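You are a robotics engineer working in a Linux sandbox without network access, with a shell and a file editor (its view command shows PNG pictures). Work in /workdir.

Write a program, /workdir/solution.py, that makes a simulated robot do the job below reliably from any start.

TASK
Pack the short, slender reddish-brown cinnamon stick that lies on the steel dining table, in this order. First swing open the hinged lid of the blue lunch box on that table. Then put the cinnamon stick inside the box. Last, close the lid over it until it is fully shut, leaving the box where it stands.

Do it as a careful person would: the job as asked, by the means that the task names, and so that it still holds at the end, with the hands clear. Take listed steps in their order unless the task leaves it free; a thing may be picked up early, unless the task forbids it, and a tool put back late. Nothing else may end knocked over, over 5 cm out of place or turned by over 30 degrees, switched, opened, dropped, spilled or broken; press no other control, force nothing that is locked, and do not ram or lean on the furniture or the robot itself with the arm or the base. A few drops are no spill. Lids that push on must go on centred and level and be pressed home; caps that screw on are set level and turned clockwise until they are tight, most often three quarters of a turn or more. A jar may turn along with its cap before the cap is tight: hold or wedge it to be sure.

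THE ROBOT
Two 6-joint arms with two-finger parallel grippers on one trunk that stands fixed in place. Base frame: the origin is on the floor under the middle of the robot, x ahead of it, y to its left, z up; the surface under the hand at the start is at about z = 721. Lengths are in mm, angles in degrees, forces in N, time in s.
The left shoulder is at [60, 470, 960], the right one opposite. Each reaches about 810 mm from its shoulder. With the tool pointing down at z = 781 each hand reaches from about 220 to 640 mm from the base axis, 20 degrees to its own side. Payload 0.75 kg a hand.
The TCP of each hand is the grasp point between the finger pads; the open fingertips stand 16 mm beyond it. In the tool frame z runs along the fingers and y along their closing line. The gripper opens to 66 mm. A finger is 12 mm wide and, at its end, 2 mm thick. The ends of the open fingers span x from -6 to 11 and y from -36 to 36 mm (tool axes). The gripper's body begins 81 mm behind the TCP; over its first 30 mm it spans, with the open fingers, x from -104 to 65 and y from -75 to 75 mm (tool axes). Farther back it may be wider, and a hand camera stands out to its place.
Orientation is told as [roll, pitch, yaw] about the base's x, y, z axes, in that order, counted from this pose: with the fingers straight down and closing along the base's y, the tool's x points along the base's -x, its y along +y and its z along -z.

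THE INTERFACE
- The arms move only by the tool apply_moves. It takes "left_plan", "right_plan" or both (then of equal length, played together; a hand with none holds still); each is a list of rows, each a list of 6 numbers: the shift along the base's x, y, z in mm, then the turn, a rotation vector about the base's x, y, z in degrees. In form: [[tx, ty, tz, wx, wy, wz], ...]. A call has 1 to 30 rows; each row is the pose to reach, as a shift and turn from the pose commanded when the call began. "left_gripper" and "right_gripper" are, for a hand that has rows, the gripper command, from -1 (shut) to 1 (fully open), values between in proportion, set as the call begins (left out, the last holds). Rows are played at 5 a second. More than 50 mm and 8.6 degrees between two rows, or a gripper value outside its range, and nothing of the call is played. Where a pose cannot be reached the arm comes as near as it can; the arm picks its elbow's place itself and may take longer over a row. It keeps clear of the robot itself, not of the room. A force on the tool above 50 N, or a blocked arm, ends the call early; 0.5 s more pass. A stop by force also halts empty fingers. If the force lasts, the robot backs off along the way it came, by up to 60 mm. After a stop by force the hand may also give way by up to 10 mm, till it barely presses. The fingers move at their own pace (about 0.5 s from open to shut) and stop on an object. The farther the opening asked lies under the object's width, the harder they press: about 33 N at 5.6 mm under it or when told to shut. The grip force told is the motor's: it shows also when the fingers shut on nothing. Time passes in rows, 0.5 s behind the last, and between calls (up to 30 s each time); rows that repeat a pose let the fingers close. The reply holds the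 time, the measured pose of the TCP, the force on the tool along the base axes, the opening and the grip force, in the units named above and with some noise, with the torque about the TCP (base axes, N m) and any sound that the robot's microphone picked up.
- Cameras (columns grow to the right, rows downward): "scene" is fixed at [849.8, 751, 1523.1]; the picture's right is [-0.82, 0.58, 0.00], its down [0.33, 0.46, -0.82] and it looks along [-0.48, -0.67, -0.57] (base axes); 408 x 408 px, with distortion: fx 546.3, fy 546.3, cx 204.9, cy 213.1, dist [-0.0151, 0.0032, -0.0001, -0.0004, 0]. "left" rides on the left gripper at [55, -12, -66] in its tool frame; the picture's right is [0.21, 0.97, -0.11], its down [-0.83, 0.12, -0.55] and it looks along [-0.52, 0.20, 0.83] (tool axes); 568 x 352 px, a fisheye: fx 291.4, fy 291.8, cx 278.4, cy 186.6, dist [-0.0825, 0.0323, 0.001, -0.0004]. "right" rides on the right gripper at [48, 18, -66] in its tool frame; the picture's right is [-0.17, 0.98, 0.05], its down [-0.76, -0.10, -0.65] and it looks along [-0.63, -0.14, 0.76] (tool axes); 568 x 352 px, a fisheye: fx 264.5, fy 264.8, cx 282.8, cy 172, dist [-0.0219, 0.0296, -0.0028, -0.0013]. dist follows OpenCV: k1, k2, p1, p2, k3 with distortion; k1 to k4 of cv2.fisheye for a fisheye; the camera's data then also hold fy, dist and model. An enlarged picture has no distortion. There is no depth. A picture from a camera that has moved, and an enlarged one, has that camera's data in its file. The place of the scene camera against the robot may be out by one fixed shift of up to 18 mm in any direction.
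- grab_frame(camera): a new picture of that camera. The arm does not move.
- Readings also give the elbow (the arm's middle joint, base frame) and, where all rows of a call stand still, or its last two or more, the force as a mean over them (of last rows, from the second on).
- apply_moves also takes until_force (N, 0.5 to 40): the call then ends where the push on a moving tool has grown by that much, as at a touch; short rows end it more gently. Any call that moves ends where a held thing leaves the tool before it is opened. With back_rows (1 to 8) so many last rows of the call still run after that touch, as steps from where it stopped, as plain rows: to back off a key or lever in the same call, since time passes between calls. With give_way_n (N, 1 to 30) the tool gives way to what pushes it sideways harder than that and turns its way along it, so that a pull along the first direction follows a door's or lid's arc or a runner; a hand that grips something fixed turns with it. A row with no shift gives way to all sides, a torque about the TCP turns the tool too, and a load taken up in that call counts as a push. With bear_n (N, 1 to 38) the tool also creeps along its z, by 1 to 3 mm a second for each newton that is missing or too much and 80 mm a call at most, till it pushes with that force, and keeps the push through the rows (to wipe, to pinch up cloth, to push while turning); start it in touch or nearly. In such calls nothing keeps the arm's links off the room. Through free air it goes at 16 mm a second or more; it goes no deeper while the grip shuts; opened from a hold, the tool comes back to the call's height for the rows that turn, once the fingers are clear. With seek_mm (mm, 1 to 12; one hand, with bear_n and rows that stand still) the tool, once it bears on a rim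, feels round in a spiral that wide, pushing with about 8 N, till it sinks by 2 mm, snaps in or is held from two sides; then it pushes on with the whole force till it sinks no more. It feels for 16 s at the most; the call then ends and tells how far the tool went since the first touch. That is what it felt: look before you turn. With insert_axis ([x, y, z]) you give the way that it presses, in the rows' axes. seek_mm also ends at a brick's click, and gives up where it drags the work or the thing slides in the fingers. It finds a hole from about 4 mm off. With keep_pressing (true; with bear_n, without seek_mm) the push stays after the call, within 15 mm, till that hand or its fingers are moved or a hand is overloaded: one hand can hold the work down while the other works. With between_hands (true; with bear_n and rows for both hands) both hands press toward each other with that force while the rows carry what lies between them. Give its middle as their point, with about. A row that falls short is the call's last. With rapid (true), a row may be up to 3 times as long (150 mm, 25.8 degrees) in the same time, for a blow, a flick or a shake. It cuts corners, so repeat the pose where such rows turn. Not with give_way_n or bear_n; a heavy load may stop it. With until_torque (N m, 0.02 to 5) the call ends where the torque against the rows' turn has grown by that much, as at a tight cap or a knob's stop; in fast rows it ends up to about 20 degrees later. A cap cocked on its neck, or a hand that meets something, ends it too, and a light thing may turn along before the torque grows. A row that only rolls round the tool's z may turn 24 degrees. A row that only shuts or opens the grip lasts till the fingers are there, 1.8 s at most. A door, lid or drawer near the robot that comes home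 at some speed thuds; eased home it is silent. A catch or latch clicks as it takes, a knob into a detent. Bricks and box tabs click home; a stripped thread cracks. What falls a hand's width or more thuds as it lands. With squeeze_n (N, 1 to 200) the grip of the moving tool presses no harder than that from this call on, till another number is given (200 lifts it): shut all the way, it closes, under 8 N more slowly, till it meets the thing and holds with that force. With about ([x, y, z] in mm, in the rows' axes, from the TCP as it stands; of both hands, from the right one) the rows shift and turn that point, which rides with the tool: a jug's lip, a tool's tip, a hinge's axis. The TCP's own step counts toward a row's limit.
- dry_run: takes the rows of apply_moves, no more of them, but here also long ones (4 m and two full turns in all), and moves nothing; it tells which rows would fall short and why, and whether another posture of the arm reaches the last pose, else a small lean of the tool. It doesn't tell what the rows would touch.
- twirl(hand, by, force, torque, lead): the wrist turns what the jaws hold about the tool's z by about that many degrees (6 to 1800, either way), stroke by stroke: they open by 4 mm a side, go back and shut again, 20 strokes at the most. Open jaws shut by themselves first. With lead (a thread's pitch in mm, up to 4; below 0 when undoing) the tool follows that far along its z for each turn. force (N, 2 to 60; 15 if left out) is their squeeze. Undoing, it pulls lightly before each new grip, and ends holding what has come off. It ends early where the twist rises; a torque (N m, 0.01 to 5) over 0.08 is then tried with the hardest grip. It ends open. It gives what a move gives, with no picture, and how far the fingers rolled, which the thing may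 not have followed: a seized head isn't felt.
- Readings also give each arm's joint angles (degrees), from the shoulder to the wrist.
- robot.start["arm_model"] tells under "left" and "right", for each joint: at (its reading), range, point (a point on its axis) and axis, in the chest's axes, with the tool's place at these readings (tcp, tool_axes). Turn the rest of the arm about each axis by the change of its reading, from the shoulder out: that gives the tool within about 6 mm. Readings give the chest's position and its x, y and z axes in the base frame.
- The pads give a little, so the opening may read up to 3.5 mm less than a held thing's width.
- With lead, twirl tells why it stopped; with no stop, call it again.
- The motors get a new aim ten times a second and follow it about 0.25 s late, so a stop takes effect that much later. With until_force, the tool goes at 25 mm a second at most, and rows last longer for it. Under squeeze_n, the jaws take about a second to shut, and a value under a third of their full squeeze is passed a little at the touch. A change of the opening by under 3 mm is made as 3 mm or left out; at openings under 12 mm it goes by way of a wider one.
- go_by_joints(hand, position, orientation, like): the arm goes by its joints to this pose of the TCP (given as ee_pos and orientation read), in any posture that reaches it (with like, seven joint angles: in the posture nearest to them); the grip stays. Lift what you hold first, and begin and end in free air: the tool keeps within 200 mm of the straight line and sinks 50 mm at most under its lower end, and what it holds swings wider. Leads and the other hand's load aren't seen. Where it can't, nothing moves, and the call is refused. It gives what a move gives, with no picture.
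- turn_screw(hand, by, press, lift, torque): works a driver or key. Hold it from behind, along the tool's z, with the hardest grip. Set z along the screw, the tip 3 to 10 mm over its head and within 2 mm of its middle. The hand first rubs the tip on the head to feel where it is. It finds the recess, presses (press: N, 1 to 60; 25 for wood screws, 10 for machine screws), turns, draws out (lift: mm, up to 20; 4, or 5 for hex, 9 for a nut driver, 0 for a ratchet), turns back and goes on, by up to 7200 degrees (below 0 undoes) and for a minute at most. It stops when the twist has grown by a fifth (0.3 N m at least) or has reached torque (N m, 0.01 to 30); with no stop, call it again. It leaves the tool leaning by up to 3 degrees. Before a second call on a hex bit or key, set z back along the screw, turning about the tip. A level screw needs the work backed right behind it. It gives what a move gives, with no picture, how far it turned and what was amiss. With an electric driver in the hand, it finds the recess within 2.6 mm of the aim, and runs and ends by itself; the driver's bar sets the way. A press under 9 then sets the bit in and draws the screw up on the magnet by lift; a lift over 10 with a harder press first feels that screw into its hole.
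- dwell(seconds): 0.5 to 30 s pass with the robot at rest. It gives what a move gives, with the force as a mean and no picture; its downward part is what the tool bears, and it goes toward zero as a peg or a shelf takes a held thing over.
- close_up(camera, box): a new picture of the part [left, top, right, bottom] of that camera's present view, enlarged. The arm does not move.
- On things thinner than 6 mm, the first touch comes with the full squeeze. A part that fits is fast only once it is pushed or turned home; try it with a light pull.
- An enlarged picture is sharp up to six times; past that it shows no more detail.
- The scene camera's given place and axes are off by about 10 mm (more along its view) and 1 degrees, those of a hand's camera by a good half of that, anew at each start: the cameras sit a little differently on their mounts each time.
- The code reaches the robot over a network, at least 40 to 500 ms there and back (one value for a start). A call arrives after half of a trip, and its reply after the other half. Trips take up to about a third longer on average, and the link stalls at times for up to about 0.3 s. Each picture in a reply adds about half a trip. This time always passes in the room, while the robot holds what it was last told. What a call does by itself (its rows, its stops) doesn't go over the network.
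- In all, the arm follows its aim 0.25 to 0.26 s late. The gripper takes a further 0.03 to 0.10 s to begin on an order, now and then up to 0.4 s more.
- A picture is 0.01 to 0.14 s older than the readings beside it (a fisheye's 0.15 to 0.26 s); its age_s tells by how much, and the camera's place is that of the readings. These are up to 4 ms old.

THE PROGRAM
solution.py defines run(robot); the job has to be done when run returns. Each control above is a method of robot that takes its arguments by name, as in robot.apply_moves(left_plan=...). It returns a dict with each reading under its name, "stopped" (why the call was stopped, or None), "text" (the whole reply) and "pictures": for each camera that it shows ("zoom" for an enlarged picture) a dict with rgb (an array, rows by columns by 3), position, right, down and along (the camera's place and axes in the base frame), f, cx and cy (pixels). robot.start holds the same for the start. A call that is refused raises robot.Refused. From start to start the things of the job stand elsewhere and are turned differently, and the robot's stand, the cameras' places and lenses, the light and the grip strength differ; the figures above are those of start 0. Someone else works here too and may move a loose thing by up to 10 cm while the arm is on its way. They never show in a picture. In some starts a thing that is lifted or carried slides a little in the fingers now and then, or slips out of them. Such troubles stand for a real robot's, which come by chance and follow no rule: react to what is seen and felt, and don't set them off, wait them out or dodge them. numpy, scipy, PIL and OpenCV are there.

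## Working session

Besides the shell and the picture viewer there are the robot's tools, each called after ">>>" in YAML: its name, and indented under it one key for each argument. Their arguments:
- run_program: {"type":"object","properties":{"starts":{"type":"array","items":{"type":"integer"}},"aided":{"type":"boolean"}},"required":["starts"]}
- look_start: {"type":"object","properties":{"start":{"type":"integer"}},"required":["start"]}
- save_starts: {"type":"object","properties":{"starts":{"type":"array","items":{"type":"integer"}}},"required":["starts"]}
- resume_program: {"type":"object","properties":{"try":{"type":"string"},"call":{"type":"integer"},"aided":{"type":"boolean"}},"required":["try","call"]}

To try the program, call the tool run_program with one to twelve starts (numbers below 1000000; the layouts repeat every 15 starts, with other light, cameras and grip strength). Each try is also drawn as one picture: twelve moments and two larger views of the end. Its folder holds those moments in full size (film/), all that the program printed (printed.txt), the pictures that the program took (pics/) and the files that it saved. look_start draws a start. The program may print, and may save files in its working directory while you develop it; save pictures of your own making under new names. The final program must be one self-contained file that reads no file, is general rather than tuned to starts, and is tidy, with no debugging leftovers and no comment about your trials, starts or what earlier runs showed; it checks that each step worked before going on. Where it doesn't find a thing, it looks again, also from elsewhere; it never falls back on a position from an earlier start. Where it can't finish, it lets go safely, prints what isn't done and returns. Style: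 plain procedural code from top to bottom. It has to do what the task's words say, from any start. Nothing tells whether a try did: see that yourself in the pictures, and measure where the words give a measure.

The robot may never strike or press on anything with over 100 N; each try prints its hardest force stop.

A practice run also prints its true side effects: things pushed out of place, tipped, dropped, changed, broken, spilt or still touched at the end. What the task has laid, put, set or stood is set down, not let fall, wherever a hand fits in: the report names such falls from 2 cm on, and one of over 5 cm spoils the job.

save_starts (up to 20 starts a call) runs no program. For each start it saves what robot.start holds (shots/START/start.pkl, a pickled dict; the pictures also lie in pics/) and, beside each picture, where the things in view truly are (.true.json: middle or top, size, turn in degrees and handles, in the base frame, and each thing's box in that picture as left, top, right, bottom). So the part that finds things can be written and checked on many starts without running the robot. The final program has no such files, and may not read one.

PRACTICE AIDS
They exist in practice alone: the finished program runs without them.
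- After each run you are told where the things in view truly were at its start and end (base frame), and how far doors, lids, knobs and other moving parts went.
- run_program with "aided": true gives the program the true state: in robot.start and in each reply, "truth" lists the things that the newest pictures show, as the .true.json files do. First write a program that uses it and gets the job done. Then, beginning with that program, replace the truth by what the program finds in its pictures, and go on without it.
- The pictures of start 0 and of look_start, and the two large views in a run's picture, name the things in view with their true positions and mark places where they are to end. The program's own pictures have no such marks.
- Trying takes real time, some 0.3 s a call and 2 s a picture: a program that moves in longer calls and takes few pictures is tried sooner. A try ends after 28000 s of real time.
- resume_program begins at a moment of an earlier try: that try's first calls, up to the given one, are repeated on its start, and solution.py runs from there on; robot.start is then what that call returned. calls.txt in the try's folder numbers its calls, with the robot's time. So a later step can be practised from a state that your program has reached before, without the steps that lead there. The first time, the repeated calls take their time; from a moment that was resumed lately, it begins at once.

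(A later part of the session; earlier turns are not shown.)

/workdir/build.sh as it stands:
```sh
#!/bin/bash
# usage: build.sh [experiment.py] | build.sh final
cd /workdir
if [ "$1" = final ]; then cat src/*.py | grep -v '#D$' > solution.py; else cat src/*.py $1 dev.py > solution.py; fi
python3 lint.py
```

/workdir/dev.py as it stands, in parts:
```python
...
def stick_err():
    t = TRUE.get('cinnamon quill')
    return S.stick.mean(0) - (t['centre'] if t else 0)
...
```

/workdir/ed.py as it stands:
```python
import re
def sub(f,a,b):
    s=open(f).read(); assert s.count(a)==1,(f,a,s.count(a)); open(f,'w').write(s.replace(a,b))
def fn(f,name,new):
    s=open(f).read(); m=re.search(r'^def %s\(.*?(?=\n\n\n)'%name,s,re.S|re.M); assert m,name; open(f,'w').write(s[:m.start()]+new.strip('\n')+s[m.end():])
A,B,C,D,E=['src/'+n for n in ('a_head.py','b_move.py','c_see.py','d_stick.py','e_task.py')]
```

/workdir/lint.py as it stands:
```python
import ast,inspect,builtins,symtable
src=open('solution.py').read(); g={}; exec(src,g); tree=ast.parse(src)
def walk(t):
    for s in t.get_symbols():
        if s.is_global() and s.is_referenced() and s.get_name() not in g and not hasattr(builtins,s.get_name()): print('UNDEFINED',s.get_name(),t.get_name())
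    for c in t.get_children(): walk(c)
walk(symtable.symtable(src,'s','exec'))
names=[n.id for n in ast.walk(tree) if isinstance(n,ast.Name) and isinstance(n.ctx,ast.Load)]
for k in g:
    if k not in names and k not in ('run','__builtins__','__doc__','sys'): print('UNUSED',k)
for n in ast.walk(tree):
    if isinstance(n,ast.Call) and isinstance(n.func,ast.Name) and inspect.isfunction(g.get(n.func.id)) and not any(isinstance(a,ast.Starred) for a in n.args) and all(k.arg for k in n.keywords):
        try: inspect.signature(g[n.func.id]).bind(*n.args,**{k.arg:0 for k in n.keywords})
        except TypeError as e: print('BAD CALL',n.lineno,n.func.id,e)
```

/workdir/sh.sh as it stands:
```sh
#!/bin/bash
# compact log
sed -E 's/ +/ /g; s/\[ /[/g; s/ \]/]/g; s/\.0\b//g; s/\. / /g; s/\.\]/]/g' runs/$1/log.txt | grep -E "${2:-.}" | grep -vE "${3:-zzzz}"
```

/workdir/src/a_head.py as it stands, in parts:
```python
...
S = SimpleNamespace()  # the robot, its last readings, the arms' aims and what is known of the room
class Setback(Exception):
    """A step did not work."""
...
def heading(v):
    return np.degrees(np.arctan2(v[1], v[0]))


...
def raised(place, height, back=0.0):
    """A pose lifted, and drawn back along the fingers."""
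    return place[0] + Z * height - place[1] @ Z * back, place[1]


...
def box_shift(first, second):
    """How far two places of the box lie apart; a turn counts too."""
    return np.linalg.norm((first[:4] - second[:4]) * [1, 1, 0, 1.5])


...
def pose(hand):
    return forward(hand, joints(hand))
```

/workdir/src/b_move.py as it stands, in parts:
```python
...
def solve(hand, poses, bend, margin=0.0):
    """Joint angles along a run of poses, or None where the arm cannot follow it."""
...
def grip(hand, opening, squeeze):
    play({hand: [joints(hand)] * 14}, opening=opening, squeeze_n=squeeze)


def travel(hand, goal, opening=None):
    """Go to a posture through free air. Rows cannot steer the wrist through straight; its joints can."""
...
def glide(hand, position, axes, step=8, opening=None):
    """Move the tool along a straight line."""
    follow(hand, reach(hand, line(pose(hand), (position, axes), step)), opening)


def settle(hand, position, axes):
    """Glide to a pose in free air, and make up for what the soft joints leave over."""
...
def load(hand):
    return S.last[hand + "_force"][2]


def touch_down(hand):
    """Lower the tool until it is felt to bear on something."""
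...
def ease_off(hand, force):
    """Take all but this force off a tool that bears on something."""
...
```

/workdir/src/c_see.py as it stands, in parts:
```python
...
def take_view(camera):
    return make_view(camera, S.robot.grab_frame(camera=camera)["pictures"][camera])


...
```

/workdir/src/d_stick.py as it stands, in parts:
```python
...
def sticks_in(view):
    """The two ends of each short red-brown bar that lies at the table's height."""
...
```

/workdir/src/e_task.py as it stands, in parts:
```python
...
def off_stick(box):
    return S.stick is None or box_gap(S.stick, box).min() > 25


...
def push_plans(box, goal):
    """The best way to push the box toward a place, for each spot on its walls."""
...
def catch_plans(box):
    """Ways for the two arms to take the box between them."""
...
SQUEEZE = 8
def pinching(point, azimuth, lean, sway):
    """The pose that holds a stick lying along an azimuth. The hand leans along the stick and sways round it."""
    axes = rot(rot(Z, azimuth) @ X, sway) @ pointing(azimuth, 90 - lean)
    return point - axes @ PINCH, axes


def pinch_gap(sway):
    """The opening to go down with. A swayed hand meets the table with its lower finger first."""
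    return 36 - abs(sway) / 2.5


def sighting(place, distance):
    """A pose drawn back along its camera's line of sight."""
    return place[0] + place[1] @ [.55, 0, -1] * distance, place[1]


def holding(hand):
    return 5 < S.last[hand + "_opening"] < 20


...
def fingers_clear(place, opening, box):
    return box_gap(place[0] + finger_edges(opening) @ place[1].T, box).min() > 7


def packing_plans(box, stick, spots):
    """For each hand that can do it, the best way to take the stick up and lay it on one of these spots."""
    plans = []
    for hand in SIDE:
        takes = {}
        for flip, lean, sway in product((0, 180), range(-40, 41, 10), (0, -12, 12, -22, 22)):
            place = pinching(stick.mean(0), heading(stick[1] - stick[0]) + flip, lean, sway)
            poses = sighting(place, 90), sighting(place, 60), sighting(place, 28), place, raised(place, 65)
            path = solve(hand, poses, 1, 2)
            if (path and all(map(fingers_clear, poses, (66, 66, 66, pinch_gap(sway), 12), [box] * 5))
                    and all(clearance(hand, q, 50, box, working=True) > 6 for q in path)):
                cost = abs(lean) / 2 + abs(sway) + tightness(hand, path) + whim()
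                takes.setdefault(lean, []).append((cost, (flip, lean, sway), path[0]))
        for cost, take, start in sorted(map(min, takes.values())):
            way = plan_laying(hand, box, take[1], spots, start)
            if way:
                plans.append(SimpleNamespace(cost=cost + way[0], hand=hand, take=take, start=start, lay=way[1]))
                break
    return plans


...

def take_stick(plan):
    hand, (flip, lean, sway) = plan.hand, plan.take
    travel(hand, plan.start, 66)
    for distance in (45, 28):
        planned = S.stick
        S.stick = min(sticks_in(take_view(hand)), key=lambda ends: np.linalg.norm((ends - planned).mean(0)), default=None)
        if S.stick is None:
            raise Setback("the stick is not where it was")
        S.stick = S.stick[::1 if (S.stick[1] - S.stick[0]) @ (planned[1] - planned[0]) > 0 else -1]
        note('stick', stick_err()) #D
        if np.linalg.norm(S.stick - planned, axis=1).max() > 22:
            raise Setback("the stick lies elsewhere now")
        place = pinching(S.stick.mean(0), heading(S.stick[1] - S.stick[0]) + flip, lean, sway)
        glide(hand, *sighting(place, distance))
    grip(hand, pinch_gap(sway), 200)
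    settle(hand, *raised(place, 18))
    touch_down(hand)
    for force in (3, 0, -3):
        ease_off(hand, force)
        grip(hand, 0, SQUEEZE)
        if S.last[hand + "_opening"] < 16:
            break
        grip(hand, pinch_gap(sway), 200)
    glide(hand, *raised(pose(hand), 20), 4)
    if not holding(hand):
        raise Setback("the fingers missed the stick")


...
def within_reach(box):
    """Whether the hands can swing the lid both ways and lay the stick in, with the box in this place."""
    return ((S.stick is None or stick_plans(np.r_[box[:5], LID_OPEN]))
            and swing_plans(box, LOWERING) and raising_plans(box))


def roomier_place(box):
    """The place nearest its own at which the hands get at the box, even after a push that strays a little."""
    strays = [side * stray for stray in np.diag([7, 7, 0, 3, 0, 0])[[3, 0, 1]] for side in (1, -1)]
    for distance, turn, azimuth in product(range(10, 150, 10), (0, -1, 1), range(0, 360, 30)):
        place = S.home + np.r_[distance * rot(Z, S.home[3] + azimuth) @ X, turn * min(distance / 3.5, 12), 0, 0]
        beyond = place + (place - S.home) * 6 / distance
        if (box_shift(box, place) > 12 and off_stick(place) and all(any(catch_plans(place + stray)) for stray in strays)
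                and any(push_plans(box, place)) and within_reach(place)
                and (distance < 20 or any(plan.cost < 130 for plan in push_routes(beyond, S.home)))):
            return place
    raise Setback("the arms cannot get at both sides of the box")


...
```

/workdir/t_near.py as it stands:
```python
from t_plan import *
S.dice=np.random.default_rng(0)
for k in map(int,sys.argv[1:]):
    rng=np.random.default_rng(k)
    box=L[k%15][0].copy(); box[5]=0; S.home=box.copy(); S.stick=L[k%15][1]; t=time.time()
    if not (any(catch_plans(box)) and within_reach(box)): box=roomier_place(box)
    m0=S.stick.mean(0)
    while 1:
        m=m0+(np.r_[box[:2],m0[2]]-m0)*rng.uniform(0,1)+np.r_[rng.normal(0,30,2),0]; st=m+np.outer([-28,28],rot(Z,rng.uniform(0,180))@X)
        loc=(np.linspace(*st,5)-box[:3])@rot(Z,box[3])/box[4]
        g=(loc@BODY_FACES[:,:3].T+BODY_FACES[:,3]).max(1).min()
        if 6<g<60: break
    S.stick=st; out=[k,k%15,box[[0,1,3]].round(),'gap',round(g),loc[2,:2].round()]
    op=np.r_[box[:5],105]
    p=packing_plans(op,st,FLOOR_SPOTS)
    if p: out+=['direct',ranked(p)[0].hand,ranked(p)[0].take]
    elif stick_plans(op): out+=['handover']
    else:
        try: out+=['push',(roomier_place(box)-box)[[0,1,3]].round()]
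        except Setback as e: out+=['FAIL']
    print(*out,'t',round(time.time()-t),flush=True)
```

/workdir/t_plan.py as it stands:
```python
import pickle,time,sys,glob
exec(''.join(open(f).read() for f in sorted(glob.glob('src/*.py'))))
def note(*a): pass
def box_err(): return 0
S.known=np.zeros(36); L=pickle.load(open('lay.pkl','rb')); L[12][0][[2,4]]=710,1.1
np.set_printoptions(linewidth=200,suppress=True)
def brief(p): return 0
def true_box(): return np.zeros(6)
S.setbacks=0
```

```bash
cd /workdir && cat > /tmp/e2.py <<'EOF'
import sys; sys.path.insert(0,'/workdir')
from ed import *
sub(E,'''            poses = sighting(place, 90), sighting(place, 60), sighting(place, 28), place, raised(place, 65)
            path = solve(hand, poses, 1, 2)
            if (path and all(map(fingers_clear, poses, (66, 66, 66, pinch_gap(sway), 12), [box] * 5))
''','''            poses = sighting(place, 90), sighting(place, 45), place, raised(place, 65)
            path = solve(hand, poses, 1, 2)
            if (path and all(fingers_clear(*stage, box) for stage in zip(poses, (66, 66, pinch_gap(sway), 12)))
''')
fn(E,'take_stick','''
def aim_at_stick(plan):
    """Look at the stick afresh. Tells the pose that takes it."""
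    planned, (flip, lean, sway) = S.stick, plan.take
    S.stick = min(sticks_in(take_view(plan.hand)), key=lambda ends: np.linalg.norm((ends - planned).mean(0)), default=None)
    if S.stick is None:
        raise Setback("the stick is not where it was")
    S.stick = S.stick[::1 if (S.stick[1] - S.stick[0]) @ (planned[1] - planned[0]) > 0 else -1]
    note('stick', stick_err()) #D
    if np.linalg.norm(S.stick - planned, axis=1).max() > 22:
        raise Setback("the stick lies elsewhere now")
    return pinching(S.stick.mean(0), heading(S.stick[1] - S.stick[0]) + flip, lean, sway)


def take_stick(plan):
    hand, opening = plan.hand, pinch_gap(plan.take[2])
    travel(hand, plan.start, 66)
    glide(hand, *sighting(aim_at_stick(plan), 45))
    place = aim_at_stick(plan)
    grip(hand, opening, 200)
    settle(hand, *raised(place, 18))
    touch_down(hand)
    for force in (3, 0, -3):
        ease_off(hand, force)
        grip(hand, 0, SQUEEZE)
        if S.last[hand + "_opening"] < 16:
            break
        grip(hand, opening, 200)
    glide(hand, *raised(pose(hand), 20), 4)
    if not holding(hand):
        raise Setback("the fingers missed the stick")
''')
sub(E,'''        if (box_shift(box, place) > 12 and off_stick(place) and all(any(catch_plans(place + stray)) for stray in strays)
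                and any(push_plans(box, place)) and within_reach(place)
''','''        if (box_shift(box, place) > 12 and off_stick(place)
                and (box[5] or all(any(catch_plans(place + stray)) for stray in strays))
                and any(push_plans(box, place)) and within_reach(place)
''')
EOF
python3 /tmp/e2.py && ./build.sh && sed -i 's/(roomier_place(box)-box)/(roomier_place(np.r_[box[:5],2.6])-box)/' t_near.py && (timeout 550 python3 t_near.py 4 10 36 38 0 > /tmp/n1.txt &  timeout 550 python3 t_near.py 28 3 11 19 40 42 44 > /tmp/n2.txt; wait); sort -n /tmp/n1.txt /tmp/n2.txt
```

```text
0 0 [460.  28.  -6.] gap 27 [-120.  -55.] push [18.  8.  0.] t 17
3 3 [577. -80. -27.] gap 17 [ 12. -80.] push [17. 11.  0.] t 9
4 4 [ 521.   -1. -104.] gap 23 [-14. -88.] push [ 33. -32.  11.] t 15
10 10 [ 546. -139.  -48.] gap 10 [-114.   -2.] push [ 20. -22.   0.] t 13
11 11 [499. -23.   0.] gap 27 [-130.   90.] push [10. 17.  0.] t 35
19 4 [ 521.   -1. -104.] gap 7 [-71. -90.] push [ 33. -32.  11.] t 13
28 13 [ 496. -118.  -63.] gap 14 [-71. -90.] push [  9.  -4. -11.] t 25
36 6 [385.  89. -87.] gap 35 [  89. -105.] push [-16.  19.   6.] t 15
38 8 [ 459.  -79. -126.] gap 14 [ 17. -94.] direct right (0, 20, -12) t 5
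40 10 [ 546. -139.  -48.] gap 19 [-125.   37.] push [ 20. -22.   0.] t 21
42 12 [ 538. -101.  -53.] gap 15 [-94. -72.] push [ 18. -24.   0.] t 21
44 14 [ 329. -164.  163.] gap 17 [  44. -104.] direct right (0, -10, 0) t 5
```

```bash
cd /workdir && ./build.sh x_fault.py && echo built
```

```text
UNUSED experiment
built
```

>>> run_program:
  starts: [320,326,315,318,319,323]
  aided: true

```text
start 320: the program ran to its end; ended at 1341 s after 603 calls; force stops 0; side effects: cinnamon quill broken; picture: runs/077_start320/film.png
truly, at the start (base frame, mm): lunch box lid middle [499.0, 86.0, 783.0], turned to -0.0 degrees (shut 0.0, open 105.0); cinnamon quill middle [312.0, -42.0, 717.0], turned -89.0 degrees; chopstick middle [400.0, 225.0, 713.0], turned 6.0 degrees; chopstick middle [398.0, 239.0, 713.0], turned 6.0 degrees; lunch box middle [502.0, 87.0, 734.0], turned -61.0 degrees; used rice bowl middle [387.0, 366.0, 737.0], turned -91.0 degrees
truly, at the end (base frame, mm): lunch box lid middle [613.0, 150.0, 829.0], turned to 105.0 degrees (shut 0.0, open 105.0); cinnamon quill middle [408.0, 36.0, 717.0], turned -92.0 degrees; lunch box top [508.0, 91.0, 715.0], turned -61.0 degrees; used rice bowl middle [387.0, 366.0, 737.0], turned -91.0 degrees; chopstick middle [398.0, 239.0, 713.0], turned 6.0 degrees; chopstick middle [400.0, 225.0, 713.0], turned 6.0 degrees
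truly, parts that move: lunch box lid turns from 0 (shut) to 105 (open) degrees: -0 at the start, -0 to 105 on the way, 105 at the end; table drawer slides from 0 (shut) to 255 (open) mm: 0 at the start, 0 to 0 on the way, 0 at the end
Done: find the box and the stick
fault box 1 [-39. -16.   0.  12.   0.   0.]
Setback: the box has been moved
Done: open the lid
Setback: the stick is not where it was
fault drop 0.53
Setback: FAULT drop
Setback: the stick is not where it was
Setback: the stick is not where it was
Setback: the stick is not where it was
Setback: the stick is not where it was
Setback: the stick is not where it was
Setback: the stick is not where it was
Setback: the stick is not where it was
Setback: the stick is not where it was
Setback: the stick is not where it was
Setback: the stick is not where it was
Setback: the stick is not where it was
Setback: the stick is not where it was
Setback: the stick is not where it was
Setback: the stick is not where it was
Setback: the stick is not where it was
Setback: the stick is not where it was
Setback: the stick is not where it was
Setback: the stick is not where it was
Not done: lay the stick in the box
Not done: shut the lid
Not done: leave the box in its place

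start 326: the program ran to its end; ended at 1145 s after 515 calls; force stops 0; side effects: none; picture: runs/077_start326/film.png
truly, at the start (base frame, mm): lunch box lid middle [499.0, -25.0, 785.0], turned to -0.0 degrees (shut 0.0, open 105.0); cinnamon quill middle [331.0, 141.0, 725.0], turned 64.0 degrees; chopstick middle [478.0, 206.0, 722.0], turned -5.0 degrees; chopstick middle [474.0, 241.0, 722.0], turned 3.0 degrees; lunch box middle [499.0, -23.0, 740.0], turned 0.0 degrees; used rice bowl middle [433.0, 348.0, 746.0], turned -72.0 degrees; table drawer middle [408.0, 102.0, 622.0], slid to 0.0 (shut 0.0, open 255.0)
truly, at the end (base frame, mm): lunch box lid middle [505.0, -30.0, 785.0], turned to -0.0 degrees (shut 0.0, open 105.0); cinnamon quill middle [508.0, -17.0, 729.0], turned 28.0 degrees; lunch box top [505.0, -28.0, 723.0], turned 0.0 degrees; used rice bowl middle [433.0, 348.0, 746.0], turned -72.0 degrees; chopstick middle [474.0, 241.0, 722.0], turned 3.0 degrees; chopstick middle [478.0, 206.0, 722.0], turned -5.0 degrees
truly, parts that move: lunch box lid turns from 0 (shut) to 105 (open) degrees: -0 at the start, -0 to 105 on the way, -0 at the end; table drawer slides from 0 (shut) to 255 (open) mm: 0 at the start, 0 to 0 on the way, 0 at the end
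Done: find the box and the stick
fault box 2 [26. 17.  0. 14.  0.  0.]
Setback: the box has been moved
Done: open the lid
Setback: the stick lies elsewhere now
fault drop 0.39
Setback: FAULT drop
Setback: stopped in row 5 (right hand): the held thing left the tool; the commanded pose is now the measured one
Setback: stopped in row 4 (right hand): the held thing left the tool; the commanded pose is now the measured one
Done: lay the stick in the box
Done: shut the lid
Done: leave the box in its place

start 315: the program ran to its end; ended at 627 s after 299 calls; force stops 0; side effects: none; picture: runs/077_start315/film.png
truly, at the start (base frame, mm): lunch box lid middle [460.0, 25.0, 785.0], turned to -0.0 degrees (shut 0.0, open 105.0); cinnamon quill middle [290.0, 5.0, 728.0], turned 71.0 degrees; chopstick middle [371.0, 296.0, 724.0], turned 1.0 degrees; chopstick middle [370.0, 310.0, 724.0], turned 1.0 degrees; lunch box middle [460.0, 28.0, 742.0], turned -6.0 degrees; used rice bowl middle [301.0, 395.0, 748.0], turned -101.0 degrees; table drawer middle [357.0, 76.0, 624.0], slid to 0.0 (shut 0.0, open 255.0)
truly, at the end (base frame, mm): lunch box lid middle [461.0, 27.0, 785.0], turned to -0.0 degrees (shut 0.0, open 105.0); cinnamon quill middle [419.0, 15.0, 732.0], turned 85.0 degrees; lunch box top [461.0, 29.0, 725.0], turned -6.0 degrees; used rice bowl middle [301.0, 395.0, 748.0], turned -101.0 degrees; chopstick middle [370.0, 310.0, 724.0], turned 1.0 degrees; chopstick middle [371.0, 296.0, 724.0], turned 1.0 degrees
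truly, parts that move: lunch box lid turns from 0 (shut) to 105 (open) degrees: -0 at the start, -0 to 105 on the way, -0 at the end; table drawer slides from 0 (shut) to 255 (open) mm: 0 at the start, 0 to 0 on the way, 0 at the end
Done: find the box and the stick
fault box 1 [ 37.  21.   0. -14.   0.   0.]
Setback: the box has been moved
Done: open the lid
Setback: the stick is not where it was
fault drop 0.31
Setback: FAULT drop
Done: lay the stick in the box
Done: shut the lid
Done: leave the box in its place

start 318: the program ran to its end; ended at 631 s after 296 calls; force stops 0; side effects: none; picture: runs/077_start318/film.png
truly, at the start (base frame, mm): lunch box lid middle [576.0, -82.0, 789.0], turned to -0.0 degrees (shut 0.0, open 105.0); cinnamon quill middle [361.0, -259.0, 732.0], turned -6.0 degrees; chopstick middle [416.0, 85.0, 729.0], turned -22.0 degrees; chopstick middle [458.0, 101.0, 729.0], turned -16.0 degrees; used rice bowl middle [453.0, 210.0, 753.0], turned -39.0 degrees; lunch box middle [577.0, -80.0, 746.0], turned -27.0 degrees; table drawer middle [415.0, 40.0, 629.0], slid to 0.0 (shut 0.0, open 255.0)
truly, at the end (base frame, mm): lunch box lid middle [581.0, -73.0, 789.0], turned to -0.0 degrees (shut 0.0, open 105.0); cinnamon quill middle [538.0, -61.0, 736.0], turned 124.0 degrees; used rice bowl middle [453.0, 210.0, 753.0], turned -39.0 degrees; chopstick middle [416.0, 85.0, 729.0], turned -22.0 degrees; chopstick middle [458.0, 101.0, 729.0], turned -16.0 degrees
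truly, parts that move: lunch box lid turns from 0 (shut) to 105 (open) degrees: -0 at the start, -0 to 105 on the way, -0 at the end; table drawer slides from 0 (shut) to 255 (open) mm: 0 at the start, 0 to 0 on the way, 0 at the end
Done: find the box and the stick
fault box 3 [-10.  29.   0.  -7.   0.   0.]
Done: open the lid
Setback: the stick is not where it was
fault drop 0.46
Setback: FAULT drop
Done: lay the stick in the box
Done: shut the lid
Done: leave the box in its place

start 319: the program ran to its end; ended at 798 s after 357 calls; force stops 0; side effects: none; picture: runs/077_start319/film.png
truly, at the start (base frame, mm): lunch box lid middle [552.0, -23.0, 784.0], turned to -0.0 degrees (shut 0.0, open 105.0); cinnamon quill middle [343.0, 143.0, 723.0], turned 128.0 degrees; chopstick middle [400.0, 277.0, 720.0], turned -4.0 degrees; chopstick middle [401.0, 291.0, 720.0], turned -4.0 degrees; used rice bowl middle [408.0, 376.0, 744.0], turned -94.0 degrees; table drawer middle [368.0, 102.0, 620.0], slid to 0.0 (shut 0.0, open 255.0); lunch box middle [555.0, -23.0, 739.0], turned -93.0 degrees
truly, at the end (base frame, mm): lunch box lid middle [553.0, -19.0, 784.0], turned to -0.0 degrees (shut 0.0, open 105.0); used rice bowl middle [408.0, 376.0, 744.0], turned -94.0 degrees; chopstick middle [401.0, 291.0, 720.0], turned -4.0 degrees; chopstick middle [400.0, 277.0, 720.0], turned -4.0 degrees
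truly, parts that move: lunch box lid turns from 0 (shut) to 105 (open) degrees: -0 at the start, -0 to 105 on the way, -0 at the end; table drawer slides from 0 (shut) to 255 (open) mm: 0 at the start, 0 to 0 on the way, 0 at the end
Done: find the box and the stick
fault box 2 [-10.  56.   0. -10.   0.   0.]
Setback: the box has been moved
Done: open the lid
Setback: the stick is not where it was
fault drop 0.49
Setback: FAULT drop
Done: lay the stick in the box
Done: shut the lid
Done: leave the box in its place

start 323: the program ran to its end; ended at 746 s after 326 calls; force stops 0; side effects: none; picture: runs/077_start323/film.png
truly, at the start (base frame, mm): lunch box lid middle [457.0, -77.0, 793.0], turned to -0.0 degrees (shut 0.0, open 105.0); cinnamon quill middle [268.0, -7.0, 730.0], turned 45.0 degrees; lunch box middle [459.0, -79.0, 746.0], turned -126.0 degrees; chopstick middle [421.0, 252.0, 726.0], turned -6.0 degrees; chopstick middle [410.0, 285.0, 726.0], turned 4.0 degrees; table drawer middle [404.0, 78.0, 626.0], slid to 0.0 (shut 0.0, open 255.0); used rice bowl middle [378.0, 367.0, 750.0], turned -113.0 degrees
truly, at the end (base frame, mm): lunch box lid middle [463.0, -81.0, 793.0], turned to -0.0 degrees (shut 0.0, open 105.0); cinnamon quill middle [461.0, -66.0, 734.0], turned -3.0 degrees; used rice bowl middle [378.0, 367.0, 750.0], turned -113.0 degrees; chopstick middle [410.0, 285.0, 726.0], turned 4.0 degrees; chopstick middle [421.0, 252.0, 726.0], turned -6.0 degrees; lunch box middle [465.0, -82.0, 746.0], turned -124.0 degrees
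truly, parts that move: lunch box lid turns from 0 (shut) to 105 (open) degrees: -0 at the start, -0 to 105 on the way, -0 at the end; table drawer slides from 0 (shut) to 255 (open) mm: 0 at the start, 0 to 0 on the way, 0 at the end
Done: find the box and the stick
fault box 3 [-58.   8.   0.  10.   0.   0.]
Setback: the box has been moved
Done: open the lid
Setback: the stick is not where it was
fault drop 0.4
Setback: FAULT drop
Done: lay the stick in the box
Done: shut the lid
Done: leave the box in its place
```

```bash
cd /workdir && ./sh.sh 077_start320 . | awk '/PLAN the stick/{n++} n>=2 && n<=3' | grep -v "travel" | cut -c1-200 | head -70
```

```text
PLAN the stick {'cost': 18, 'hand': 'left', 'take': (0, 0, 0), 'start': [59, 63, 33, 0, 85, -120], 'lay': (array([-50., -12., 10]), 240, 0, 0)}
stick [0.4 -0.2 0.9]
#158 take_stick/glide l [331 -37 766] e [-2.4 4.9 -7.3] q [63 62 46 -2 74 -117] d5 -0.63 F [16 -29 -7] 65.9 T [508 91 -61 105] 0 [312, -42, 717]
stick [0.4 -0.9 0.9]
#160 take_stick/grip l [331 -36 766] e [-0.4 1 0.2] q [63 61 46 -2 73 -117] d5 0.21 F [-1 4 -7] 36 T [508 91 -61 105] 0 [312, -42, 717]
#161 settle/glide l [308 -45 747] e [-1.3 -1.8 1.1] q [65 61 50 -2 68 -114] d5 0.19 F [13 -27 -7] 36 T [508 91 -61 105] 0 [312, -42, 717]
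#162 settle/glide l [309 -42 744] e [-0.4 1.2 -2] q [65 61 51 -2 68 -114] d5 -0.03 F [12 -29 -8] 36 T [508 91 -61 105] 0 [312, -42, 717]
#163 settle/glide l [309 -43 746] e [-0.4 -0.1 0.5] q [65 61 51 -2 68 -114] d5 0.05 F [-1 4 -6] 36 T [508 91 -61 105] 0 [312, -42, 717]
#164 touch_down/bear_down l [309 -44 747] e [0.3 -0.5 2.5] q [65 61 51 -2 68 -114] d5 -0.04 F [-3 8 0] 36 T [508 91 -61 105] 0 [312, -42, 717]
#165 touch_down/bear_down l [311 -46 747] e [1.9 -3.2 4.7] q [65 61 51 -2 67 -114] d5 -0.03 F [0 2 2] 36 T [508 91 -61 105] 0 [312, -42, 717]
#166 touch_down/bear_down l [311 -47 747] e [2.1 -3.7 6.7] q [65 61 51 -2 67 -114] d5 -0.02 F [-2 6 2] 36 T [508 91 -61 105] 0 [312, -42, 717]
#167 touch_down/bear_down l [311 -48 747] e [2.6 -5.2 8.9] q [65 61 51 -2 66 -114] d5 -0.06 F [0 0 3] 36 T [508 91 -61 105] 0 [312, -42, 717]
#168 touch_down/bear_down l [311 -48 747] e [2.6 -5.2 10.6] q [65 61 51 -2 66 -114] d5 -0.16 F [-5 15 5] 36 T [508 91 -61 105] 0 [312, -42, 717]
#169 touch_down/bear_down l [311 -48 745] e [2.4 -4.9 10.6] q [65 61 51 -2 66 -114] d5 -0.15 F [-3 7 6] 36 T [508 91 -61 105] 0 [312, -42, 717]
#170 touch_down/bear_down l [312 -49 745] e [3.1 -6.2 12.4] q [65 61 51 -2 66 -114] d5 -0.1 F [1 -3 5] 36 T [508 91 -61 105] 0 [312, -42, 717]
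#171 touch_down/bear_down l [311 -49 743] e [2.2 -6.3 12.3] q [65 61 51 -2 66 -114] d5 -0.15 F [0 0 5] 36 T [508 91 -61 105] 0 [312, -42, 717]
#172 touch_down/bear_down l [311 -49 740] e [2.1 -6.1 11.9] q [65 61 51 -2 65 -114] d5 -0.1 F [1 -3 4] 36 T [508 91 -61 105] 0 [312, -42, 717]
#173 touch_down/bear_down l [311 -49 739] e [2 -6.1 12.7] q [65 62 51 -2 65 -114] d5 -0.05 F [1 -1 5] 36 T [508 91 -61 105] 0 [312, -42, 717]
#174 touch_down/bear_down l [311 -49 736] e [2.1 -6.2 12.1] q [65 62 51 -2 65 -114] d5 -0.05 F [0 0 5] 36 T [508 91 -61 105] 0 [312, -42, 717]
#175 touch_down/bear_down l [311 -49 735] e [1.9 -5.9 12.4] q [65 62 51 -2 65 -114] d5 -0.04 F [0 1 4] 36 T [508 91 -61 105] 0 [312, -42, 717]
#176 touch_down/bear_down l [311 -49 732] e [2 -5.5 11.9] q [65 62 51 -2 65 -114] d5 -0.12 F [-1 5 6] 36 T [508 91 -61 105] 0 [312, -42, 717]
#177 touch_down/bear_down l [311 -49 732] e [2.2 -6.2 13.2] q [65 62 51 -2 65 -114] d5 -0.07 F [-3 8 6] 36 T [508 91 -61 105] 0 [312, -42, 717]
#178 touch_down/bear_down l [311 -49 732] e [2.2 -6.2 15.2] q [65 62 51 -2 65 -114] d5 -0.06 F [-5 15 9] 36 T [508 91 -61 105] 0 [312, -42, 717]
#179 touch_down/bear_down l [311 -49 732] e [2.2 -6.4 17.3] q [65 62 51 -2 64 -114] d5 -0.09 F [-7 15 11] 36.4 T [508 91 -61 105] 0 [312, -42, 717]
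#180 touch_down/bear_down l [311 -49 732] e [2.2 -6.4 19.3] q [65 62 51 -2 64 -114] d5 -0.09 F [-9 21 13] 36.4 T [508 91 -61 105] 0 [312, -42, 717]
#181 ease_off/bear_down l [311 -50 732] e [0.3 -0.3 0.2] q [65 62 51 -2 65 -114] d5 0.26 F [-12 26 8] 36.7 2.9 T [508 91 -61 105] 0 [312, -42, 717]
#182 ease_off/bear_down l [313 -54 735] e [2 -4.9 3.1] q [65 63 50 -2 65 -114] d5 -0.19 F [-10 21 4] 36 T [508 91 -61 105] 0 [312, -42, 717]
#183 ease_off/bear_down l [314 -55 735] e [2.7 -5.1 3.6] q [65 63 50 -2 65 -114] d5 -0.01 F [-4 10 2] 36 T [508 91 -61 105] 0 [312, -42, 717]
#184 take_stick/grip l [313 -55 735] e [-0.3 -0.2 -0] q [65 63 50 -2 65 -114] d5 0.24 F [-2 4 2] 6.8 7.9 T [508 91 -61 105] 0 [313, -53, 717]
#185 take_stick/glide l [311 -52 744] e [-1.8 2.8 -11.4] q [65 62 50 -2 66 -114] d5 -0.07 F [9 -21 -9] 6.8 7.4 T [508 91 -61 105] 0 [311, -50, 725]
check scene True 0.93 [2.6 -0 1.8 0.7 -1.3 0.2] False
#187 carry2/glide l [313 -54 793] e [1.2 -2.2 -0.4] q [65 58 48 -2 72 -114] d5 -0.27 F [0 0 -9] 6.8 7.7 T [508 91 -61 105] 0 [312, -53, 774]
#188 lay_stick/carry2 l [407 35 795] e [-1.1 -1.3 2.3] q [52 52 59 -1 67 -128] d5 -0.16 F [16 -22 -4] 6.8 7.6 T [508 91 -61 105] 0 [407, 35, 777]
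#189 carry2/grip l [407 35 795] e [0 0 0] q [52 52 59 -1 67 -128] d5 0 F [11 -15 -7] 24.8 T [508 91 -61 105] 0 [408, 36, 717]
#190 carry2/grip l [407 35 795] e [0 0 0] q [52 52 59 -1 67 -128] d5 0 F [10 -14 -6] 0 22.8 T [508 91 -61 105] 0 [408, 36, 717]
SETBACK pack2 FAULT drop
#191 let_go/grip l [407 35 795] e [-0 0 0.1] q [52 52 59 -1 68 -128] d5 -0 F [10 -14 -6] 0 23.2 T [508 91 -61 105] 0 
#192 let_go/grip r [331 -339 1063] e [0 0 0] q [27 -10 100 -4 90 29] d5 0 F [11 7 3] 65.9 T [508 91 -61 105] 0 
check left True 0.81 [3 -0.3 2.2 1 -1.3 -1.5] [-0.7 -0.2 -0.5 1.9 0.6 -0.4]
check right True 0.79 [2.9 0.1 2.1 0.7 -1.3 0.1] [-2 -1 1.4 4.7 -0.3 -4.1]
LID 105.1 105
stick [1.1 -5 1.1]
PLAN the stick {'cost': 17, 'hand': 'left', 'take': (180, 10, 0), 'start': [60, 40, 79, -10, 56, 62], 'lay': (array([-25., -12., 10]), 30, 10, 0)}
SETBACK pack2 the stick is not where it was
#210 let_go/glide l [338 38 845] e [-0 1.2 -5.6] q [61 36 79 -11 60 60] d5 0.03 F [1 0 -8] 65.9 T [508 91 -61 105] 0 
#211 let_go/grip l [338 38 845] e [0 0 0] q [61 36 79 -11 60 60] d5 0 F [1 0 -9] 65.9 T [508 91 -61 105] 0 
#212 let_go/grip r [329 -340 1062] e [-0.2 -0.2 -0.5] q [28 -11 101 -5 89 30] d5 -0.15 F [13 7 4] 65.9 T [508 91 -61 105] 0 
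check left True 0.82 [3.6 -0.7 2.2 1.3 -1.3 0.1] [-0.7 -0.3 -0.4 1.9 1 -0.6]
check right True 0.77 [3.2 -0.3 2.2 0.9 -1.3 0.2] [-2 -1.1 1.4 4.6 -0.4 -4.1]
LID 105.25 105
stick [5.7 -0 1.2]
```

```bash
cd /workdir && ./sh.sh 077_start326 . | awk '/FAULT drop/{n++} n>=1' | grep -E "PLAN|SETBACK|LID|GOAL|held|check scene|^stick" | cut -c1-220 | head -70; ./sh.sh 077_start326 . | grep -B9 -A5 -m1 "held thing" | cut -c1-220
```

```text
SETBACK pack2 FAULT drop
LID 105.05 105
stick [1.2 -1.3 0.2]
PLAN the stick {'cost': 40, 'hand': 'right', 'take': (0, -10, -12), 'start': [62, 48, 60, -8, 58, -101], 'lay': (array([-50 , 0 , 14.8]), 210, -22, 0)}
stick [0.3 3.3 0.2]
stick [-0.4 4.7 0.2]
#200 take_stick/glide r [330 86 752] e [-2.2 -2 -17.7] q [65 60 52 -7 55 -96] d5 0.24 F [1 3 1] 0 1.6 stopped in row 5 (right hand): the held thing left the tool; the commanded pose is now the measured one T [501 -12 3 1
SETBACK pack2 stopped in row 5 (right hand): the held thing left the tool; the commanded pose is now the measured one
LID 105.01 105
PLAN the stick {'cost': 55, 'hand': 'right', 'take': (180, 10, 12), 'start': [72, 48, 64, -11, 56, 91], 'lay': (array([-50 , -12 , 14.8]), 30, 22, 0)}
stick [4.7 4.9 0.5]
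stick [5.6 3.4 0.5]
#228 take_stick/glide r [345 99 755] e [-1.5 -1.1 -17.3] q [64 64 44 -7 59 82] d5 -0.09 F [1 1 1] 0 8.3 stopped in row 4 (right hand): the held thing left the tool; the commanded pose is now the measured one T [501 -12 3
SETBACK pack2 stopped in row 4 (right hand): the held thing left the tool; the commanded pose is now the measured one
LID 103.85 105
PLAN the lid's rim {'hand': 'left', 'spot': (-100, -25, 0), 'lower': 1, 'shut': (0, 50), 'wide': (-40, 0), 'cost': 11}
LID 2.33 2.6
PLAN the box's wall {'cost': 37, 'hand': 'left', 'touch': {'slope': 8, 'cost': 13, 'how': (0, 56, 270, 5, 8)}, 'push': {'cost': 19, 'wall': 0, 'along': 30, 'shift': [1, -12, 0], 'place': [506, -19, 719, 1, 1, 2]}, 'start
GOAL [5 -11.5 -1.9] 0 30 [0.3 -10.9 -2.1] (0, 56, 270, 5, 8)
LID 2.53 2.6
PLAN the box's wall {'cost': 60, 'hand': 'left', 'touch': {'slope': 8, 'cost': 13, 'how': (0, 56, 90, -5, 8)}, 'push': {'cost': 44, 'wall': 0, 'along': 0, 'shift': [0, -12, 0], 'place': [506, -29, 719, 1, 1, 3]}, 'start'
GOAL [-10.7 -11.7 -0.2] 0 0 [0.2 -12 0] (0, 56, 90, -5, 8)
LID 2.75 2.6
PLAN the lid's rim {'cost': 28, 'prop': {'hand': 'right', 'spot': (0, -66, 90), 'lower': -1, 'shut': (0, 30), 'wide': (0, -60), 'cost': 6}, 'fork': {'hand': 'left', 'spot': (-100, -25, 0), 'lower': -1, 'shut': (-20, 40),
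LID 105.58 105
PLAN the stick {'cost': 22, 'hand': 'left', 'take': (0, -10, 0), 'start': [54, 32, 89, -8, 52, -134], 'lay': (array([-221.8316845 , 43.86334828, 15.6]), 180, 14, 0)}
stick [-0.3 1.2 1.5]
stick [-0.8 1.6 1.5]
check scene True 0.98 [1.5 3.8 1.5 0.9 -1 -0.6] False
LID 105.07 105
stick [0.7 0.9 1.3]
PLAN the stick {'cost': 26, 'hand': 'right', 'take': (180, 0, 0), 'start': [70, 40, 75, -0, 65, 70], 'lay': (array([0., 0., 10]), 300, 0, 25)}
stick [3.5 1.5 1.3]
stick [4.4 0.8 1.3]
check scene True 0.92 [1.1 3.6 1.4 0.4 -1 -0.7] False
LID 105.14 105
PLAN the lid's rim {'hand': 'left', 'spot': (-100, -25, 0), 'lower': 1, 'shut': (0, 50), 'wide': (-40, 0), 'cost': 13}
LID 2.23 2.6
PLAN the lid's top {'cost': -36, 'hand': 'right', 'start': [43, 52, 39, -2, 84, -158]}
LID -0.04 -0
#191 touch_down/bear_down r [327 80 743] e [1.6 2.4 4.5] q [65 61 53 -7 56 -96] d5 -0.22 F [-2 -5 5] 31 T [501 -12 3 105] 0 [332, 78, 725]
#192 touch_down/bear_down r [327 80 743] e [1.5 2.5 6.5] q [65 61 53 -7 55 -96] d5 -0.26 F [-7 -14 6] 31 T [501 -12 3 105] 0 [332, 78, 725]
#193 touch_down/bear_down r [327 81 743] e [1.6 2.6 8.5] q [65 61 53 -7 55 -96] d5 -0.21 F [-8 -19 10] 31.3 T [501 -12 3 105] 0 [332, 78, 725]
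#194 touch_down/bear_down r [327 81 743] e [1.6 2.7 10.5] q [65 61 53 -7 56 -96] d5 -0.25 F [-12 -24 12] 31.3 1.6 T [501 -12 3 105] 0 [332, 78, 725]
#195 ease_off/bear_down r [329 84 744] e [1.7 3.7 0.8] q [65 61 53 -7 54 -96] d5 -0.05 F [-1 -3 3] 31 T [501 -12 3 105] 0 [332, 78, 725]
#196 ease_off/bear_down r [329 84 744] e [1.7 3.8 0.8] q [65 61 53 -7 54 -96] d5 -0.05 F [-10 -23 4] 31 T [501 -12 3 105] 0 [332, 78, 725]
#197 ease_off/bear_down r [330 86 746] e [2.3 5.2 2.8] q [65 61 52 -7 54 -96] d5 0.11 F [-11 -23 3] 31 T [501 -12 3 105] 0 [332, 78, 725]
#198 ease_off/bear_down r [330 87 748] e [2.9 5.9 4.2] q [65 61 52 -7 55 -96] d5 0.02 F [-4 -7 1] 31 T [501 -12 3 105] 0 [332, 78, 725]
#199 take_stick/grip r [332 88 749] e [1.9 1.4 1.7] q [65 61 52 -7 54 -96] d5 0.14 F [6 15 3] 9 9.5 T [501 -12 3 105] 0 [335, 90, 725]
#200 take_stick/glide r [330 86 752] e [-2.2 -2 -17.7] q [65 60 52 -7 55 -96] d5 0.24 F [1 3 1] 0 1.6 stopped in row 5 (right hand): the held thing left the tool; the commanded pose is now the measured one T [501 -12 3 1
SETBACK pack2 stopped in row 5 (right hand): the held thing left the tool; the commanded pose is now the measured one
#201 let_go/grip l [332 341 1062] e [0 0 0] q [27 -11 101 -1 89 26] d5 0 F [3 -1 3] 65.7 T [501 -12 3 105] 0 
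#202 let_go/glide r [319 77 788] e [-1.3 -0.5 -6.5] q [66 54 57 -7 57 -95] d5 0.45 F [10 23 -6] 0 1.5 T [501 -12 3 105] 0 
#203 let_go/grip r [319 77 788] e [0 0 0] q [66 54 57 -7 57 -95] d5 0 F [11 23 -6] 0 2 T [501 -12 3 105] 0 
#204 gaze/travel r [462 -35 971] e [3.3 5.2 2.4] q [43 33 63 13 62 -83] d5 2.08 F [18 18 1] 66 T [501 -12 3 105] 0 [335, 89, 725]
```

```bash
cd /workdir && cat t_d.py && python3 t_d.py 2>&1 | tail -50; ls x_*.py; ls runs | tail -32 | tr '\n' ' '
```

```text
import pickle,glob,re
for run in sorted(glob.glob('runs/0*_*')):
    try: txt=open(run+'/log.txt').read()
    except Exception: continue
    if 'take_stick' not in txt and 'stick' not in txt: continue
    try: L=pickle.load(open(run+'/log.pkl','rb'))
    except Exception: continue
    size=None; out=[]
    for e in L:
        n,kw,r=e[:3]
        for t in r.get('truth',[]):
            if t['name']=='cinnamon quill' and 'size' in t:
                if t['size']!=size: out+=[t['size']]
                size=t['size']
        for h in ('left','right'):
            if kw.get('squeeze_n',200)<50 and kw.get(h+'_gripper')==-1: out+=['s%g %.1f/%.0f w0=%.1f'%(kw['squeeze_n'],r[h+'_opening'],r[h+'_finger_force'],r[h+'_opening']+r[h+'_finger_force']/15)]
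    if any(isinstance(o,str) for o in out): print(run[5:].replace('start',''),*[o if isinstance(o,str) else '%gx%g'%tuple(o[:2]) for o in out],end='; ')
042_0 12x57 s11 26.5/8 w0=27.0; 042_8 13x59 s11 18.7/10 w0=19.4; 043_11 12x56 s11 10.8/12 w0=11.6; 043_2 11x52 s11 31.7/10 w0=32.3; 043_3 12x53 s11 26.2/9 w0=26.8; 043_6 11x51 s11 35.9/10 w0=36.5; 043_7 12x55 s11 42.7/9 w0=43.3 s11 40.0/9 w0=40.6 s11 44.2/9 w0=44.8 s11 42.9/9 w0=43.5 s11 35.2/9 w0=35.8; 044_1 13x58 s5 11.5/7 w0=12.0; 044_10 12x56 s5 0.0/22 w0=1.4 s5 10.8/6 w0=11.2; 044_12 13x58 s5 12.0/3 w0=12.2; 044_5 13x58 s5 9.9/6 w0=10.3 s5 0.0/20 w0=1.3 s5 9.6/4 w0=9.9 s5 0.0/0 w0=0.0 s5 0.0/0 w0=0.0 s5 11.6/6 w0=12.0; 045_10 12x56 s5 10.8/6 w0=11.2; 045_14 11x52 s5 10.0/12 w0=10.8; 045_4 12x55 s5 10.8/10 w0=11.5 s5 10.8/11 w0=11.5; 045_5 13x58 s5 11.6/6 w0=12.0; 045_6 11x51 s5 9.7/4 w0=9.9; 045_9 12x54 s5 8.6/6 w0=9.0; 046_103 13x58 s5 11.9/6 w0=12.3; 046_109 12x55 s5 9.6/4 w0=9.9; 046_111 11x51 s5 10.2/12 w0=11.0; 046_112 12x55 s5 9.0/5 w0=9.3; 046_115 12x56 s5 11.0/7 w0=11.5; 046_117 13x58 s5 11.3/7 w0=11.7; 046_119 11x52 s5 10.1/12 w0=10.9; 048_151 13x58 s5 9.0/6 w0=9.4; 048_153 12x53 s5 10.6/11 w0=11.4; 048_154 12x55 s5 11.0/10 w0=11.7; 048_156 11x51 s5 10.6/5 w0=10.9; 048_157 12x55 s5 10.7/12 w0=11.5; 048_158 13x59 s5 12.2/4 w0=12.4; 048_159 12x54 s5 10.6/12 w0=11.4; 048_160 12x56 s5 10.5/6 w0=10.9; 048_161 12x56 s5 11.3/7 w0=11.8; 048_162 13x58 s5 12.3/4 w0=12.6; 048_163 13x58 s5 11.9/7 w0=12.4; 048_164 11x52 s5 10.6/5 w0=11.0; 049_156 11x51 s5 10.6/5 w0=10.9; 049_157 12x55 s5 10.7/12 w0=11.5; 049_159 12x54 s5 10.6/11 w0=11.3; 049_161 12x56 s5 11.3/7 w0=11.8 s5 11.2/12 w0=12.0; 049_163 13x58 s5 12.2/4 w0=12.5; 049_164 11x52 s5 10.3/10 w0=10.9; 051_154 12x55 s5 11.7/3 w0=11.9; 051_156 11x51 s5 10.1/9 w0=10.7;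 051_157 12x55 s5 10.7/11 w0=11.4; 051_160 12x56 s5 10.5/6 w0=10.9; 051_162 13x58 s5 12.3/4 w0=12.6; 051_163 13x58 s5 12.2/5 w0=12.5; 051_164 11x52 s5 10.6/6 w0=11.0; 052_109 12x55 s5 9.6/4 w0=9.9; 052_169 12x55 s5 9.5/7 w0=10.0; 052_171 11x51 s5 9.9/12 w0=10.7; 052_172 12x55 s5 11.2/8 w0=11.8; 052_173 13x59 s5 12.5/5 w0=12.8; 052_174 12x54 s5 10.8/11 w0=11.6; 052_178 13x58 s5 12.0/6 w0=12.4; 052_179 11x52 s5 8.0/6 w0=8.4; 053_300 s5 11.6/8 w0=12.2; 053_301 s5 12.0/6 w0=12.4; 053_302 s5 10.3/10 w0=10.9; 053_303 s5 10.5/11 w0=11.3; 053_304 s5 11.0/10 w0=11.7; 053_305 s5 10.4/4 w0=10.7; 053_306 s5 10.2/13 w0=11.1; 053_307 s5 10.9/11 w0=11.6; 054_308 s5 12.1/7 w0=12.6; 054_309 s5 10.9/8 w0=11.5; 054_310 s5 11.0/11 w0=11.7; 054_311 s5 11.6/6 w0=12.0; 054_312 s5 11.3/6 w0=11.7; 054_313 s5 11.9/3 w0=12.1; 054_314 s5 8.9/4 w0=9.2; 055_315 12x57 s5 9.9/4 w0=10.2 s5 0.0/15 w0=1.0 s5 8.4/4 w0=8.7; 055_317 11x52 s5 10.3/5 w0=10.6 s5 0.0/13 w0=0.8 s5 9.5/6 w0=9.9; 055_320 13x58 s5 9.0/5 w0=9.4 s5 0.4/0 w0=0.4 s5 8.3/7 w0=8.8 s5 9.0/6 w0=9.4 s5 9.7/4 w0=10.0; 055_325 12x56 s5 11.2/6 w0=11.6 s5 0.0/7 w0=0.5; 055_326 12x56 s5 11.2/12 w0=12.0 s5 0.3/0 w0=0.3; 055_327 13x58 s5 12.0/3 w0=12.2 s5 0.2/0 w0=0.2 s5 12.0/3 w0=12.2; 077_315 12x57 s8 11.0/8 w0=11.5 s8 0.0/15 w0=1.0 s8 11.0/8 w0=11.5; 077_318 12x53 s8 9.9/6 w0=10.3 s8 0.0/17 w0=1.1 s8 10.1/6 w0=10.5; 077_319 12x55 s8 10.9/9 w0=11.5 s8 0.0/23 w0=1.5 s8 10.8/9 w0=11.4; 077_320 13x58 s8 6.8/8 w0=7.3 s8 0.0/23 w0=1.5; 077_323 13x59 s8 11.7/8 w0=12.2 s8 0.0/22 w0=1.5 s8 11.7/6 w0=12.1; 077_326 12x56 s8 11.2/10 w0=11.9 s8 0.0/15 w0=1.0 s8 9.0/10 w0=9.6 s8 9.0/12 w0=9.8 s8 11.2/10 w0=11.9 s8 11.2/10 w0=11.8; x_fault.py
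x_g.py
055_start317 055_start320 055_start325 055_start326 055_start327 056_start315 057_start315 058_start315 059_start315 060_start315 061_start315 062_start315 063_start315 064_start315 065_start315 066_start315 067_start315 068_start315 069_start315 070_start315 071_start179 072_start151 073_start9 074_start315 075_start315 076_start306 077_start315 077_start318 077_start319 077_start320 077_start323 077_start326 
```

```bash
cd /workdir && cat > /tmp/b.py <<'EOF'
import pickle,sys
L=pickle.load(open('runs/077_start320/log.pkl','rb'))
for k in (160,183,184,185,187,188,189,190):
    name,kw,r=L[k][:3]
    print(k,[t for t in r.get('truth',[]) if 'quill' in t['name']][:1])
print(L[184][2]['text'][:900])
EOF
python3 /tmp/b.py | cut -c1-420
```

```text
160 [{'name': 'cinnamon quill', 'centre': [312.0, -42.0, 717.0], 'size': [13.0, 58.0, 13.0], 'yaw': -89.0, 'tilt': 0, 'foot_top_z': [710.0, 723.0]}]
183 [{'name': 'cinnamon quill', 'centre': [312.0, -42.0, 717.0], 'size': [13.0, 58.0, 13.0], 'yaw': -89.0, 'tilt': 0, 'foot_top_z': [710.0, 723.0]}]
184 [{'name': 'cinnamon quill', 'centre': [313.0, -53.0, 717.0], 'size': [13.0, 58.0, 13.0], 'yaw': -89.0, 'tilt': 1, 'foot_top_z': [710.0, 723.0]}]
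185 [{'name': 'cinnamon quill', 'centre': [311.0, -50.0, 725.0], 'size': [13.0, 58.0, 13.0], 'yaw': -89.0, 'tilt': 1, 'foot_top_z': [719.0, 732.0]}]
187 [{'name': 'cinnamon quill', 'centre': [312.0, -53.0, 774.0], 'size': [13.0, 58.0, 13.0], 'yaw': -89.0, 'tilt': 1, 'foot_top_z': [768.0, 781.0]}]
188 [{'name': 'cinnamon quill', 'centre': [407.0, 35.0, 777.0], 'size': [13.0, 58.0, 13.0], 'yaw': -90.0, 'tilt': 1, 'foot_top_z': [771.0, 784.0]}]
189 [{'name': 'cinnamon quill', 'centre': [408.0, 36.0, 717.0], 'size': [13.0, 58.0, 13.0], 'yaw': -92.0, 'tilt': 0, 'foot_top_z': [710.0, 723.0]}]
190 [{'name': 'cinnamon quill', 'centre': [408.0, 36.0, 717.0], 'size': [13.0, 58.0, 13.0], 'yaw': -92.0, 'tilt': 0, 'foot_top_z': [710.0, 723.0]}]
time_s: 409.6
left_ee_pos: [311.0, -55.6, 731.3]
left_orientation: [2.0, 3.2, -179.8]
left_force: [-2.3, 4.2, 2.0]
left_mean force: [-3.29, 7.61, 2.78]
left_wrist_torque: [0.22, 0.22, 0.01]
left_opening: 6.8
left_finger_force: 7.9
left_joint angles: [65.2, 62.7, 0.0, 49.6, -2.4, 64.6, -113.8]
left_elbow: [183.0, 202.8, 1044.9]
right_ee_pos: [337.7, -342.0, 1065.2]
right_orientation: [-3.7, -1.8, -2.0]
right_force: [12.9, 7.9, 3.1]
right_mean force: [11.96, 7.43, 3.68]
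right_wrist_torque: [0.26, -0.25, -0.05]
right_opening: 65.9
right_finger_force: 0.0
right_joint angles: [27.4, -10.0, 0.0, 100.3, -4.1, 90.0, 29.4]
right_elbow: [66.0, -466.9, 1265.9]
left joints allow a turn about the tool's z of: [60.0, -290.0]
chest position: [-0.2, 0.1, 960.0]
chest axes: [[1.0, 0.0, 0.0], [0.0, 1.0, 0.0], [0.0, 0.0, 1.0]]
```

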